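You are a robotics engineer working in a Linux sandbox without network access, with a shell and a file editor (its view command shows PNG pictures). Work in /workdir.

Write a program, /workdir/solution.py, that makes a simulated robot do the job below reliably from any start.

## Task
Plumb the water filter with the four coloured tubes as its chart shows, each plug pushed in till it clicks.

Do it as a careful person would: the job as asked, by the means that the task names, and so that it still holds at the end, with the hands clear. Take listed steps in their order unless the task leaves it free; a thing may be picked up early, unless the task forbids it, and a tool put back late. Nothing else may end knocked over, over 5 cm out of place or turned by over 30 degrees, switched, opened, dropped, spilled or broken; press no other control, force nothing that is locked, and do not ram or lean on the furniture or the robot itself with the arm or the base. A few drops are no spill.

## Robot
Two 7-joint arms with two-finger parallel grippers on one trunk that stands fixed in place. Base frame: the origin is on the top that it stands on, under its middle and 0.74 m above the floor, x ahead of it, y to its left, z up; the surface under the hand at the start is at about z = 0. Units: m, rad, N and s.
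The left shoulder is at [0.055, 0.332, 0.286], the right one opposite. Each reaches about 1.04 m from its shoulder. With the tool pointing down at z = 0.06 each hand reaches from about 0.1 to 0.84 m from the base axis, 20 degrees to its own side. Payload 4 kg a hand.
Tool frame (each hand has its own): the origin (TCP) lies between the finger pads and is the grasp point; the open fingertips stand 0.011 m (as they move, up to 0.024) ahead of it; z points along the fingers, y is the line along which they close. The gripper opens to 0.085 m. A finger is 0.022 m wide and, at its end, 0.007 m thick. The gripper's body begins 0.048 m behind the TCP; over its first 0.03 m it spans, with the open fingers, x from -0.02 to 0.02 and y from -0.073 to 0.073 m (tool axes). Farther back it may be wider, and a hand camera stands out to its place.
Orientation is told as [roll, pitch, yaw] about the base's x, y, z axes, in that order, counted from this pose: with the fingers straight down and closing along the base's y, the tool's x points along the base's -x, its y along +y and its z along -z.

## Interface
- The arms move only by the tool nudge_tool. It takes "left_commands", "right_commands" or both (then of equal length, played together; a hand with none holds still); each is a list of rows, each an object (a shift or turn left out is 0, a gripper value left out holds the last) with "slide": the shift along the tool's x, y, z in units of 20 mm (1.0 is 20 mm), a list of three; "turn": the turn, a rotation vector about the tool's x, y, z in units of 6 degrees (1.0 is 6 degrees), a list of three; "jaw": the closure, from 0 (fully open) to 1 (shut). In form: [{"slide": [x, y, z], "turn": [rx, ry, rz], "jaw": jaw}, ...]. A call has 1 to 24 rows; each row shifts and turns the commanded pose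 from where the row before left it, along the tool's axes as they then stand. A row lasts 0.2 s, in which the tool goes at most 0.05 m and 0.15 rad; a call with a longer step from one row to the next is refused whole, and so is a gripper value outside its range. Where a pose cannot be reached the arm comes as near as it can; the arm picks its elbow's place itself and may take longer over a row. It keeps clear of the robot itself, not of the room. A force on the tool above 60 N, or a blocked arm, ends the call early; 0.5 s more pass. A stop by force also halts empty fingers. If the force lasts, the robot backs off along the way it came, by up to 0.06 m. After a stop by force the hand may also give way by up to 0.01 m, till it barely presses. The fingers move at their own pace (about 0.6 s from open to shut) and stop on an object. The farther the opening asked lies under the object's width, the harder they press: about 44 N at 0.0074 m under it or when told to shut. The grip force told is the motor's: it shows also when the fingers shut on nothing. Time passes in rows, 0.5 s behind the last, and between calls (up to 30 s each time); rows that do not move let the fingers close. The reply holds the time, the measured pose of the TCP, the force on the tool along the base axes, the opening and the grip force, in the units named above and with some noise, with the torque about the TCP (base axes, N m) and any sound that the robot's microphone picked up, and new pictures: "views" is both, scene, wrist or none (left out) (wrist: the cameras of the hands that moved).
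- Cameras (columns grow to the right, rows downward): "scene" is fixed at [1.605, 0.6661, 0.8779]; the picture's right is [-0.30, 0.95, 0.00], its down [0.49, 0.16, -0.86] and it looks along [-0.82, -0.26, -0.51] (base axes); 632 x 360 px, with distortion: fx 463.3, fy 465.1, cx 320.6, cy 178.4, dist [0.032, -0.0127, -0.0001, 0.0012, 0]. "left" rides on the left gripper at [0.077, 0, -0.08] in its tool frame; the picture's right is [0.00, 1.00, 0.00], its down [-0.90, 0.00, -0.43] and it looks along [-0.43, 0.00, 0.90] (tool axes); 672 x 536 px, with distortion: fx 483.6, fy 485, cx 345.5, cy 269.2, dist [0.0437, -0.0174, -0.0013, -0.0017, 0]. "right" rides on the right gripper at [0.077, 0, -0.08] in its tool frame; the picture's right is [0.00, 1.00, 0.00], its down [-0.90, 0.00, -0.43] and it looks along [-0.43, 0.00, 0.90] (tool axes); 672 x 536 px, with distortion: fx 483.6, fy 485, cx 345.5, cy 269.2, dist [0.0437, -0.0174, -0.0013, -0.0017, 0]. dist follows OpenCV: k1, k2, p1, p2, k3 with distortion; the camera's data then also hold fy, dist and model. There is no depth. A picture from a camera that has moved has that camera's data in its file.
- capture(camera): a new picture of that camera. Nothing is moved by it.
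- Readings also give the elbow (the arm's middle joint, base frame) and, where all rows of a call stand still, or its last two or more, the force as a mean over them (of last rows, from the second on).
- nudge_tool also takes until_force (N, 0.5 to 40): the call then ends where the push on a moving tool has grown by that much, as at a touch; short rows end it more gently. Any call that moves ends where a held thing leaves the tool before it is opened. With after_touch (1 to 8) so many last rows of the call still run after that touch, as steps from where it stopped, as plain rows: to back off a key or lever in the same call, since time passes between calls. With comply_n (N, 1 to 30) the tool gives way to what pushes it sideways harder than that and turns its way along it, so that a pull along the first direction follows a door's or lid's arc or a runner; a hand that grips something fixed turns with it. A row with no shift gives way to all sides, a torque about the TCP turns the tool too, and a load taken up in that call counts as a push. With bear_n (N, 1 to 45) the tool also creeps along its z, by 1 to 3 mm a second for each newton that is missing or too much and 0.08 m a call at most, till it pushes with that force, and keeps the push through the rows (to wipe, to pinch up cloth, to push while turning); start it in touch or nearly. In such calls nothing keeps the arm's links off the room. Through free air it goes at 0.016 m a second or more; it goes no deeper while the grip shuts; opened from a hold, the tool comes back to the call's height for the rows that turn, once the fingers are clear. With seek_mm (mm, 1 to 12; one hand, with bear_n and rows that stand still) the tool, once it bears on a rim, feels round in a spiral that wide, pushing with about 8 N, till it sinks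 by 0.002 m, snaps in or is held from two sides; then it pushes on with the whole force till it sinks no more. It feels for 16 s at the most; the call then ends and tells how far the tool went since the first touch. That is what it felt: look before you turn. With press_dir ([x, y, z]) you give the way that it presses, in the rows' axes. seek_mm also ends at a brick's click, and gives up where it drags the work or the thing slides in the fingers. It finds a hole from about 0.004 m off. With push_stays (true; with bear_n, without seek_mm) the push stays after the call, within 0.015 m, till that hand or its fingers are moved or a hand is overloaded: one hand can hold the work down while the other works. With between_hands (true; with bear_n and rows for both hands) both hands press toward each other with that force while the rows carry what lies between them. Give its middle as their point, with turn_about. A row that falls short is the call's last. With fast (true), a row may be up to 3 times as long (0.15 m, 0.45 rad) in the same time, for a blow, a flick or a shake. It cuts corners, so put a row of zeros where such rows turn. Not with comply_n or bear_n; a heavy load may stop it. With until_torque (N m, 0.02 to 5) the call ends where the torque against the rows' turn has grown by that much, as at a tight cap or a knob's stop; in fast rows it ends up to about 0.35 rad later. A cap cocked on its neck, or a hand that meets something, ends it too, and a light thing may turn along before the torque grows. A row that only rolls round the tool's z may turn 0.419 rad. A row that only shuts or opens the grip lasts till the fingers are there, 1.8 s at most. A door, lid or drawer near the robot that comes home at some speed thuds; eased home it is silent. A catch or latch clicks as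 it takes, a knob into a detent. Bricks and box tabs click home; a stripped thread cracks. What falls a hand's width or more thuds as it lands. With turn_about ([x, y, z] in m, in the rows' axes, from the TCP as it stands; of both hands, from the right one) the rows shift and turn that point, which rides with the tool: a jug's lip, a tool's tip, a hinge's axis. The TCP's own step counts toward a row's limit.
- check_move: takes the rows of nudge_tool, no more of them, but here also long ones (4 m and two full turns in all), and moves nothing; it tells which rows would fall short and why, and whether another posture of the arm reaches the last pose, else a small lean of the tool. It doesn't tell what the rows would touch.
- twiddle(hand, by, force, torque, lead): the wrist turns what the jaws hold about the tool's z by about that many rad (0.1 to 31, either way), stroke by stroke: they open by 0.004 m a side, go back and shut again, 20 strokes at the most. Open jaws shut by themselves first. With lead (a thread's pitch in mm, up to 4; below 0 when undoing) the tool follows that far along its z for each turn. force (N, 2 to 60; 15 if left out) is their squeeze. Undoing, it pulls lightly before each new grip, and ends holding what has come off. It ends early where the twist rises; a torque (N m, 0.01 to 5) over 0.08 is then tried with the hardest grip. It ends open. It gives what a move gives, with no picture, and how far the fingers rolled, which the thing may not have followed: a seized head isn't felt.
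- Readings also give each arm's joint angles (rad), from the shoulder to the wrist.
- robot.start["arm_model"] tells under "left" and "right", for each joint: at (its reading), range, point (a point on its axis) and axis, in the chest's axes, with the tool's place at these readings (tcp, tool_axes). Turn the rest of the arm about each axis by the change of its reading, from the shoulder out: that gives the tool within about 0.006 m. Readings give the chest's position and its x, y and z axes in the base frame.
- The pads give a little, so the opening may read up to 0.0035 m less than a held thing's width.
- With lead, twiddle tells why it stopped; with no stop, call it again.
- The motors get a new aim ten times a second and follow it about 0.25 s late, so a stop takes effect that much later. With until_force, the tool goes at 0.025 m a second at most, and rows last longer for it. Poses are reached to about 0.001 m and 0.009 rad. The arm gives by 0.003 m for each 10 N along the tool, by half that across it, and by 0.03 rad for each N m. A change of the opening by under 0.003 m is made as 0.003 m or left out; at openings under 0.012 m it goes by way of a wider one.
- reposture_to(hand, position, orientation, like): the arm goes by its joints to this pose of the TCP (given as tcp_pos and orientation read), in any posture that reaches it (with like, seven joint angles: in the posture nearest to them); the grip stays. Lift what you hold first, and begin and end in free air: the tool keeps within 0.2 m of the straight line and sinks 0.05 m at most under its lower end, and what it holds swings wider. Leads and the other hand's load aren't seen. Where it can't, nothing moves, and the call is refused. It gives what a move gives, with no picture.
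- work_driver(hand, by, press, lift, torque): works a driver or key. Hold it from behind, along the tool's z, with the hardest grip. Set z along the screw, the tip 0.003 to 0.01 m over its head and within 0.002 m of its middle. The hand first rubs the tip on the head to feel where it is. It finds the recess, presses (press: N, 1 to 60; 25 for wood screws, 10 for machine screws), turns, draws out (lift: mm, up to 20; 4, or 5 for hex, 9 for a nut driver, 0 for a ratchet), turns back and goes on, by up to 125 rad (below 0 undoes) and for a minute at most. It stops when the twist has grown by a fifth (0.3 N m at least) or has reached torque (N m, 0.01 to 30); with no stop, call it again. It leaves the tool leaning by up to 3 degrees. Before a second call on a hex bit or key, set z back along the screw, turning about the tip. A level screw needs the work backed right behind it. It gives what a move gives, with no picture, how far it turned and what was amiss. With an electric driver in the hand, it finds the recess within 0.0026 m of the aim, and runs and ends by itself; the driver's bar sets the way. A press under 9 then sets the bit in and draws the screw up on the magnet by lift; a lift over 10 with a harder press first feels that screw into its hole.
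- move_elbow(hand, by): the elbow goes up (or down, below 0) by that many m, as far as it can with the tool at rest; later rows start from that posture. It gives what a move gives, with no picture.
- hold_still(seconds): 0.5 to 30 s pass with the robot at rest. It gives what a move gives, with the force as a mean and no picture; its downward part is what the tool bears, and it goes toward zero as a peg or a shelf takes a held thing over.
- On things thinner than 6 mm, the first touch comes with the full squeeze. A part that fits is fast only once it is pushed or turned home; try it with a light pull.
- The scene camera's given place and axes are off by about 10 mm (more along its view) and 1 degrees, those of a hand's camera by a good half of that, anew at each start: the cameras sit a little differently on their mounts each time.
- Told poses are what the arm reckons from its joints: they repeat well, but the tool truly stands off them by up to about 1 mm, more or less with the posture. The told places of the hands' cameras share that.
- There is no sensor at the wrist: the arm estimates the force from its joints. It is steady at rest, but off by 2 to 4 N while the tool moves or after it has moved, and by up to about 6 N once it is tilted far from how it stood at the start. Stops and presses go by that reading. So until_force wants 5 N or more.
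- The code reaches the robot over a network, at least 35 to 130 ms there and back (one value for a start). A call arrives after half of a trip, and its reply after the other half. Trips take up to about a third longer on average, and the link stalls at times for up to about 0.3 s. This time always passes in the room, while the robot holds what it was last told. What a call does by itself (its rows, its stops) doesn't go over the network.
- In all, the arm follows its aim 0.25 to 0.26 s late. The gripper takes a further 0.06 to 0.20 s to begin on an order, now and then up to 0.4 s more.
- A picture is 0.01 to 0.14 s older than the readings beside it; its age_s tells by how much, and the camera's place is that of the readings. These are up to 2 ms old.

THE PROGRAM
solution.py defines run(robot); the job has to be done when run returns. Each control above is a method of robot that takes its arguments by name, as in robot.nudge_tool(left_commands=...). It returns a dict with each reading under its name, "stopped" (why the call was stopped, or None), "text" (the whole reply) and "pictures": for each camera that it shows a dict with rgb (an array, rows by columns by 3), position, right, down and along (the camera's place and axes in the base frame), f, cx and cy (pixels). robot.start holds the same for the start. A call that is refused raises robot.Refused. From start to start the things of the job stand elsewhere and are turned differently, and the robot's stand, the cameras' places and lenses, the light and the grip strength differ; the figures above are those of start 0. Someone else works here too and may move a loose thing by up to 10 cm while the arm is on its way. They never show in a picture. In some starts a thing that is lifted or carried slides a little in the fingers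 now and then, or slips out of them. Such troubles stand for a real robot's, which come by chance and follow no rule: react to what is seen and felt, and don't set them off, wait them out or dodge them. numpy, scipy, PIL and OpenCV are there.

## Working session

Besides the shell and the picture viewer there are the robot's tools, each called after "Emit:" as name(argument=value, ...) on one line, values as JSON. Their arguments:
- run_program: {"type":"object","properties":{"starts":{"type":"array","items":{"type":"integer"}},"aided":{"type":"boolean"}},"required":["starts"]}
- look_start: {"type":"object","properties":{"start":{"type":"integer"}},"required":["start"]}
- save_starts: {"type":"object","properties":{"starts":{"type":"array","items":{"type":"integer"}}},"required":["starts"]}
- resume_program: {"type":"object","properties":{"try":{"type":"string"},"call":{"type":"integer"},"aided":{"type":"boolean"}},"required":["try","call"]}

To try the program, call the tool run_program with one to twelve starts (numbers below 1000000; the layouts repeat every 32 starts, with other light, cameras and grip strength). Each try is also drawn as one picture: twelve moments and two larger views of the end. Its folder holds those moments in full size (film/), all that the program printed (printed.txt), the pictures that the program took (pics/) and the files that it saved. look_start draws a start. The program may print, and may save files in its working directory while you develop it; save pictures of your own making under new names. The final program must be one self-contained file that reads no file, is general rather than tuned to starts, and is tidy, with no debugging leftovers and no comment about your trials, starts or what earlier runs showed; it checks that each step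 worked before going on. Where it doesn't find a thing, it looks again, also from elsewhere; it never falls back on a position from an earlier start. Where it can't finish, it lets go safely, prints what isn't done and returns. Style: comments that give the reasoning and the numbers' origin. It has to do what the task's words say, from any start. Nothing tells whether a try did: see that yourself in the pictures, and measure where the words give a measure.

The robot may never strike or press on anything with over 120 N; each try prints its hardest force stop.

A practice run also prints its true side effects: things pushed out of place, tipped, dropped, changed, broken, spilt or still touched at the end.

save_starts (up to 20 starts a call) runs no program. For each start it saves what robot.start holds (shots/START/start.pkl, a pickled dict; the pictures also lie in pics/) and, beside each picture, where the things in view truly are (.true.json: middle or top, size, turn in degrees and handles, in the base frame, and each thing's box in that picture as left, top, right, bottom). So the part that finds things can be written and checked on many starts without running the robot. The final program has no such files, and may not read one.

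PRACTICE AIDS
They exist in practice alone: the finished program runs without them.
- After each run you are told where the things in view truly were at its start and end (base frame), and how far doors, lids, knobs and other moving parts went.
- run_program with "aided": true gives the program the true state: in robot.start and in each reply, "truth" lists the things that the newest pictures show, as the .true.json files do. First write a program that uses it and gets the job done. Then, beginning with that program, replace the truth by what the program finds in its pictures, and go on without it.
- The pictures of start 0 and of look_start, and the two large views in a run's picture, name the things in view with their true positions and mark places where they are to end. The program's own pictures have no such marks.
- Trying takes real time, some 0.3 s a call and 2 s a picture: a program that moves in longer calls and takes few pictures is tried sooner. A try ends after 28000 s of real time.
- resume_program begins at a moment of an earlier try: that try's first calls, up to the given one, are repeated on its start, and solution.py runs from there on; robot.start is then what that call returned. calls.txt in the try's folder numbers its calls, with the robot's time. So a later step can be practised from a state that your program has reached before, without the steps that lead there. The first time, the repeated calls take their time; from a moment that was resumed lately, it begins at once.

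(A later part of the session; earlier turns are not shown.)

```bash
cd /workdir && sed -n 1345,1446p solution.py; sed -n 1658,1741p solution.py
```

```text
        raise Trouble("the socket is out of reach")
    return max(rooms, key=rooms.get)


def push_home(arm, mouth):
    """Pushes the plug, whose stem is in its socket, till it clicks; tells whether it did. The arm and
    the pads give about 1 mm for each 1.5 N."""
    position, axes = arm.pose[0], arm.aim[1]
    ahead = 0.0
    arm.heard.clear()

    def push(lower, pitch):
        nonlocal ahead
        ahead = min(ahead + np.clip((24 - arm.force[0]) / 1500, -0.002, 0.004), 0.042)
        spin = turn(np.radians(pitch) * Y)
        stopped = arm.slide((mouth + spin @ (position - mouth) - ahead * X - lower * Z, spin @ axes), 0.004)
        return stopped or any("snap" in sound for sound in arm.heard)

    ended = False
    while not ended and arm.force[0] < 19 and ahead < 0.04:
        ended = push(*ROCKING[0])
    for rock in ROCKING[1:]:
        ended = ended or push(*rock)
    arm.slide(arm.pose, 0.005)
    return any("snap" in sound for sound in arm.heard)


def find_hole(arm, held, socket, roll):
    """Looks at the plug in the hand and at its socket, and moves the stem in till it bears. Gives the
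    socket's mouth as the arm reckons it, or None if the stem is not in."""
    view = arm.look()
    seen = fit_edges(view, held.plug(arm.pose), np.array([0.0025, 0.0008, 0.002]), np.array([0.02, 0.08, 0.02]))
    mouth = SOCKETS[socket] + socket_shift(view)
    held = Held(seen, arm.pose)

    def depth():
        return mouth[0] - held.plug(arm.pose).at(TIP * X)[0]

    arm.slide(held.pose_for(mouth + 0.005 * X, roll), 0.004, until_force=7)
    arm.slide(held.pose_for(mouth - 0.013 * X, roll), 0.003, until_force=7)
    if depth() < 0.004:
        tip = held.middle + TIP * held.axes[:, 0]
        arm.play([{}, {}], bear_n=10, seek_mm=4, press_dir=(arm.aim[1].T @ -X).tolist(), turn_about=tip.tolist())
        arm.aim = arm.pose
    return mouth if depth() > 0.004 else None


def plug_in(arm, grip, socket, woven):
    """Takes a plug to its socket and pushes it in; tells whether it clicked. woven says that its tube
    runs under a loop that the plug has to be lifted out of."""
    roll = socket_roll(arm, Held(grip.thing, Grip(grip.thing).pose), socket)
    held = take_plug(arm, grip)
    before, home = (held.pose_for(SOCKETS[socket] + out * X, roll) for out in (STAND_OFF, -DEPTH))
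    # A tube that snags must not be torn from its plug, nor pull another plug out, which takes over 10 N.
    arm.move(drawn_back(arm.aim), step=0.01, until_force=9)
    above = over_socket(home)
    corner = above[0] + (arm.aim[0][1] - above[0][1]) * Y, above[1]
    if woven and arm.room_at(corner) > 0.01:
        # The loop rises with the tube and would catch on the fingers, but near the face it is held down.
        arm.move(corner, [above], 0.01, until_force=9)
    arm.move(above, [before, home], 0.015, until_force=9)
    for _ in range(2):
        arm.move(before, [home], 0.01, until_force=9)
        if arm.width < 0.0145:
            raise Trouble("the plug slipped out of the fingers")
        mouth = find_hole(arm, held, socket, roll)
        if mouth is not None:
            clicked = push_home(arm, mouth)
            let_go(arm)
            # A fresh grip takes the strain off a plug that has jammed.
            return clicked or press_home(arm, *look_at_socket(arm, held.colour, socket))
        arm.slide((arm.aim[0] + 0.008 * X, arm.aim[1]), 0.004)
    raise Trouble("the stem did not find its socket")


def stands_out(view, colour, socket):
    """The plug in a socket as a near view shows it, and how far it stands out from home."""
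    shift = socket_shift(view)
    guess = plug_at_socket(colour, socket, 0.003)
    guess.middle += shift
    plug = fit_plug([view], guess, np.array([0.005, 0.0007, 0.0004]), np.array([0.3, 0.02, 0.02]))
    return plug, plug.middle[0] - shift[0] - HOME


def look_at_socket(arm, colour, socket):
    """Goes over a plug that is in its socket. Gives the grip on it and how far it stands out."""
    plug = plug_at_socket(colour, socket, 0.003)
    roll = socket_roll(arm, Held(plug, Grip(plug).pose), socket)
    plug, out = stands_out(hover(arm, Grip(plug, roll=roll)), colour, socket)
    if plug.match < 0.8:
        raise Trouble("the plug is not in its socket")
    return Grip(plug, roll=roll), out


def press_home(arm, grip, out):
    """Pushes on a plug that stands out of its socket by so much; tells whether it clicked."""
    take_plug(arm, grip)
    clicked = push_home(arm, grip.thing.at((HOME + out) * X))
    let_go(arm)
    return clicked


            if stands_out(view, colour, socket)[1] > 0.002}


def seems_fast(out, clicked, presses):
    """Whether a plug that stands out by so much needs no further push. The latch takes within the last
    millimetre, and friction holds a plug short of it against a light pull, so only the click is proof.
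    After the click a plug has 1.4 mm of play or more. A click may also go unheard: the more pushes
    have brought none, the more is put down to play."""
    return out < 0.0014 * clicked + 0.0003 * presses


def plumb(arm, chart, home, clicked):
    """Looks at the table and does the next thing, till all plugs are in. It keeps two sets of sockets:
    those whose plugs are home and still show there, and those that have been heard to click."""
    tubes = [Tube(colour, chart) for colour in range(len(COLOURS))]
    presses = [0] * len(SOCKETS)
    troubles, doubted, inspected = 0, set(), False
    for rounds_left in range(ROUNDS, -1, -1):
        tube = None
        try:
            scene = survey(arm, ELSEWHERE[troubles % len(ELSEWHERE)])
            # A plug that has clicked may well be hidden under another tube.
            filled = {socket for socket, colour in enumerate(chart)
                      if scene.shows_in(socket, chart if socket in home else [colour], socket in home)} - doubted
            home &= filled
            if len(home) == len(SOCKETS) and not inspected:
                home -= drawn_out(scene, chart)
                inspected = True
            if len(home) == len(SOCKETS) or not rounds_left:
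                return
            for each in tubes:
                each.plugged = sorted(filled.intersection(each.sockets))
            if filled - home:
                socket = min(filled - home, key=lambda s: tubes[chart[s]].rounds)
                # Should it be a loose plug that only lies before the socket, the next round takes it for one.
                tube, doubted = tubes[chart[socket]], {socket}
                grip, out = look_at_socket(arm, tube.colour, socket)
                if seems_fast(out, socket in clicked, presses[socket]):
                    home.add(socket)
                presses[socket] += 1
                click = socket not in home and press_home(arm, grip, out)
                doubted = set()
            else:
                doubted = set()
                tube, plug, socket = next_step(arm, scene, tubes)
                click = fetch(arm, scene, Step(scene, tubes, tube, plug, socket))
            troubles = 0
            tube.rounds += 1
            if click:
                home.add(socket)
                clicked.add(socket)
            if socket in home:
                tube.rounds, tube.setbacks, tube.awkward = 0, 0, []
        except (Trouble, ValueError, QhullError) as trouble:      # the last two: too few points for a fit or a hull
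            print("Setback:", str(trouble).partition("\n")[0])
            troubles += 1
            if tube:
                tube.rounds += 1
                tube.setbacks += 1
            set_down(arm)


def run(robot):
    chart, home, clicked = None, set(), set()

    def all_but(sockets):
        return ", ".join(f"{COLOURS[colour]} in socket {n + 1} from the left"
                         for n, colour in enumerate(chart) if n not in sockets)

    try:
        arm = get_ready(find_filter(robot))
        measure_filter(arm)
        chart = read_chart(arm)
        plumb(arm, chart, home, clicked)
    except Trouble as trouble:
        print("Gave up:", trouble)
    if chart is None:
        print("Not done: no tube is plugged in.")
    elif all_but(home):
        print("Not done:", all_but(home))
    elif all_but(clicked):
        print("All plugs are pushed in, but no click was heard from", all_but(clicked))
    else:
        print("All eight plugs have clicked and are home.")
```

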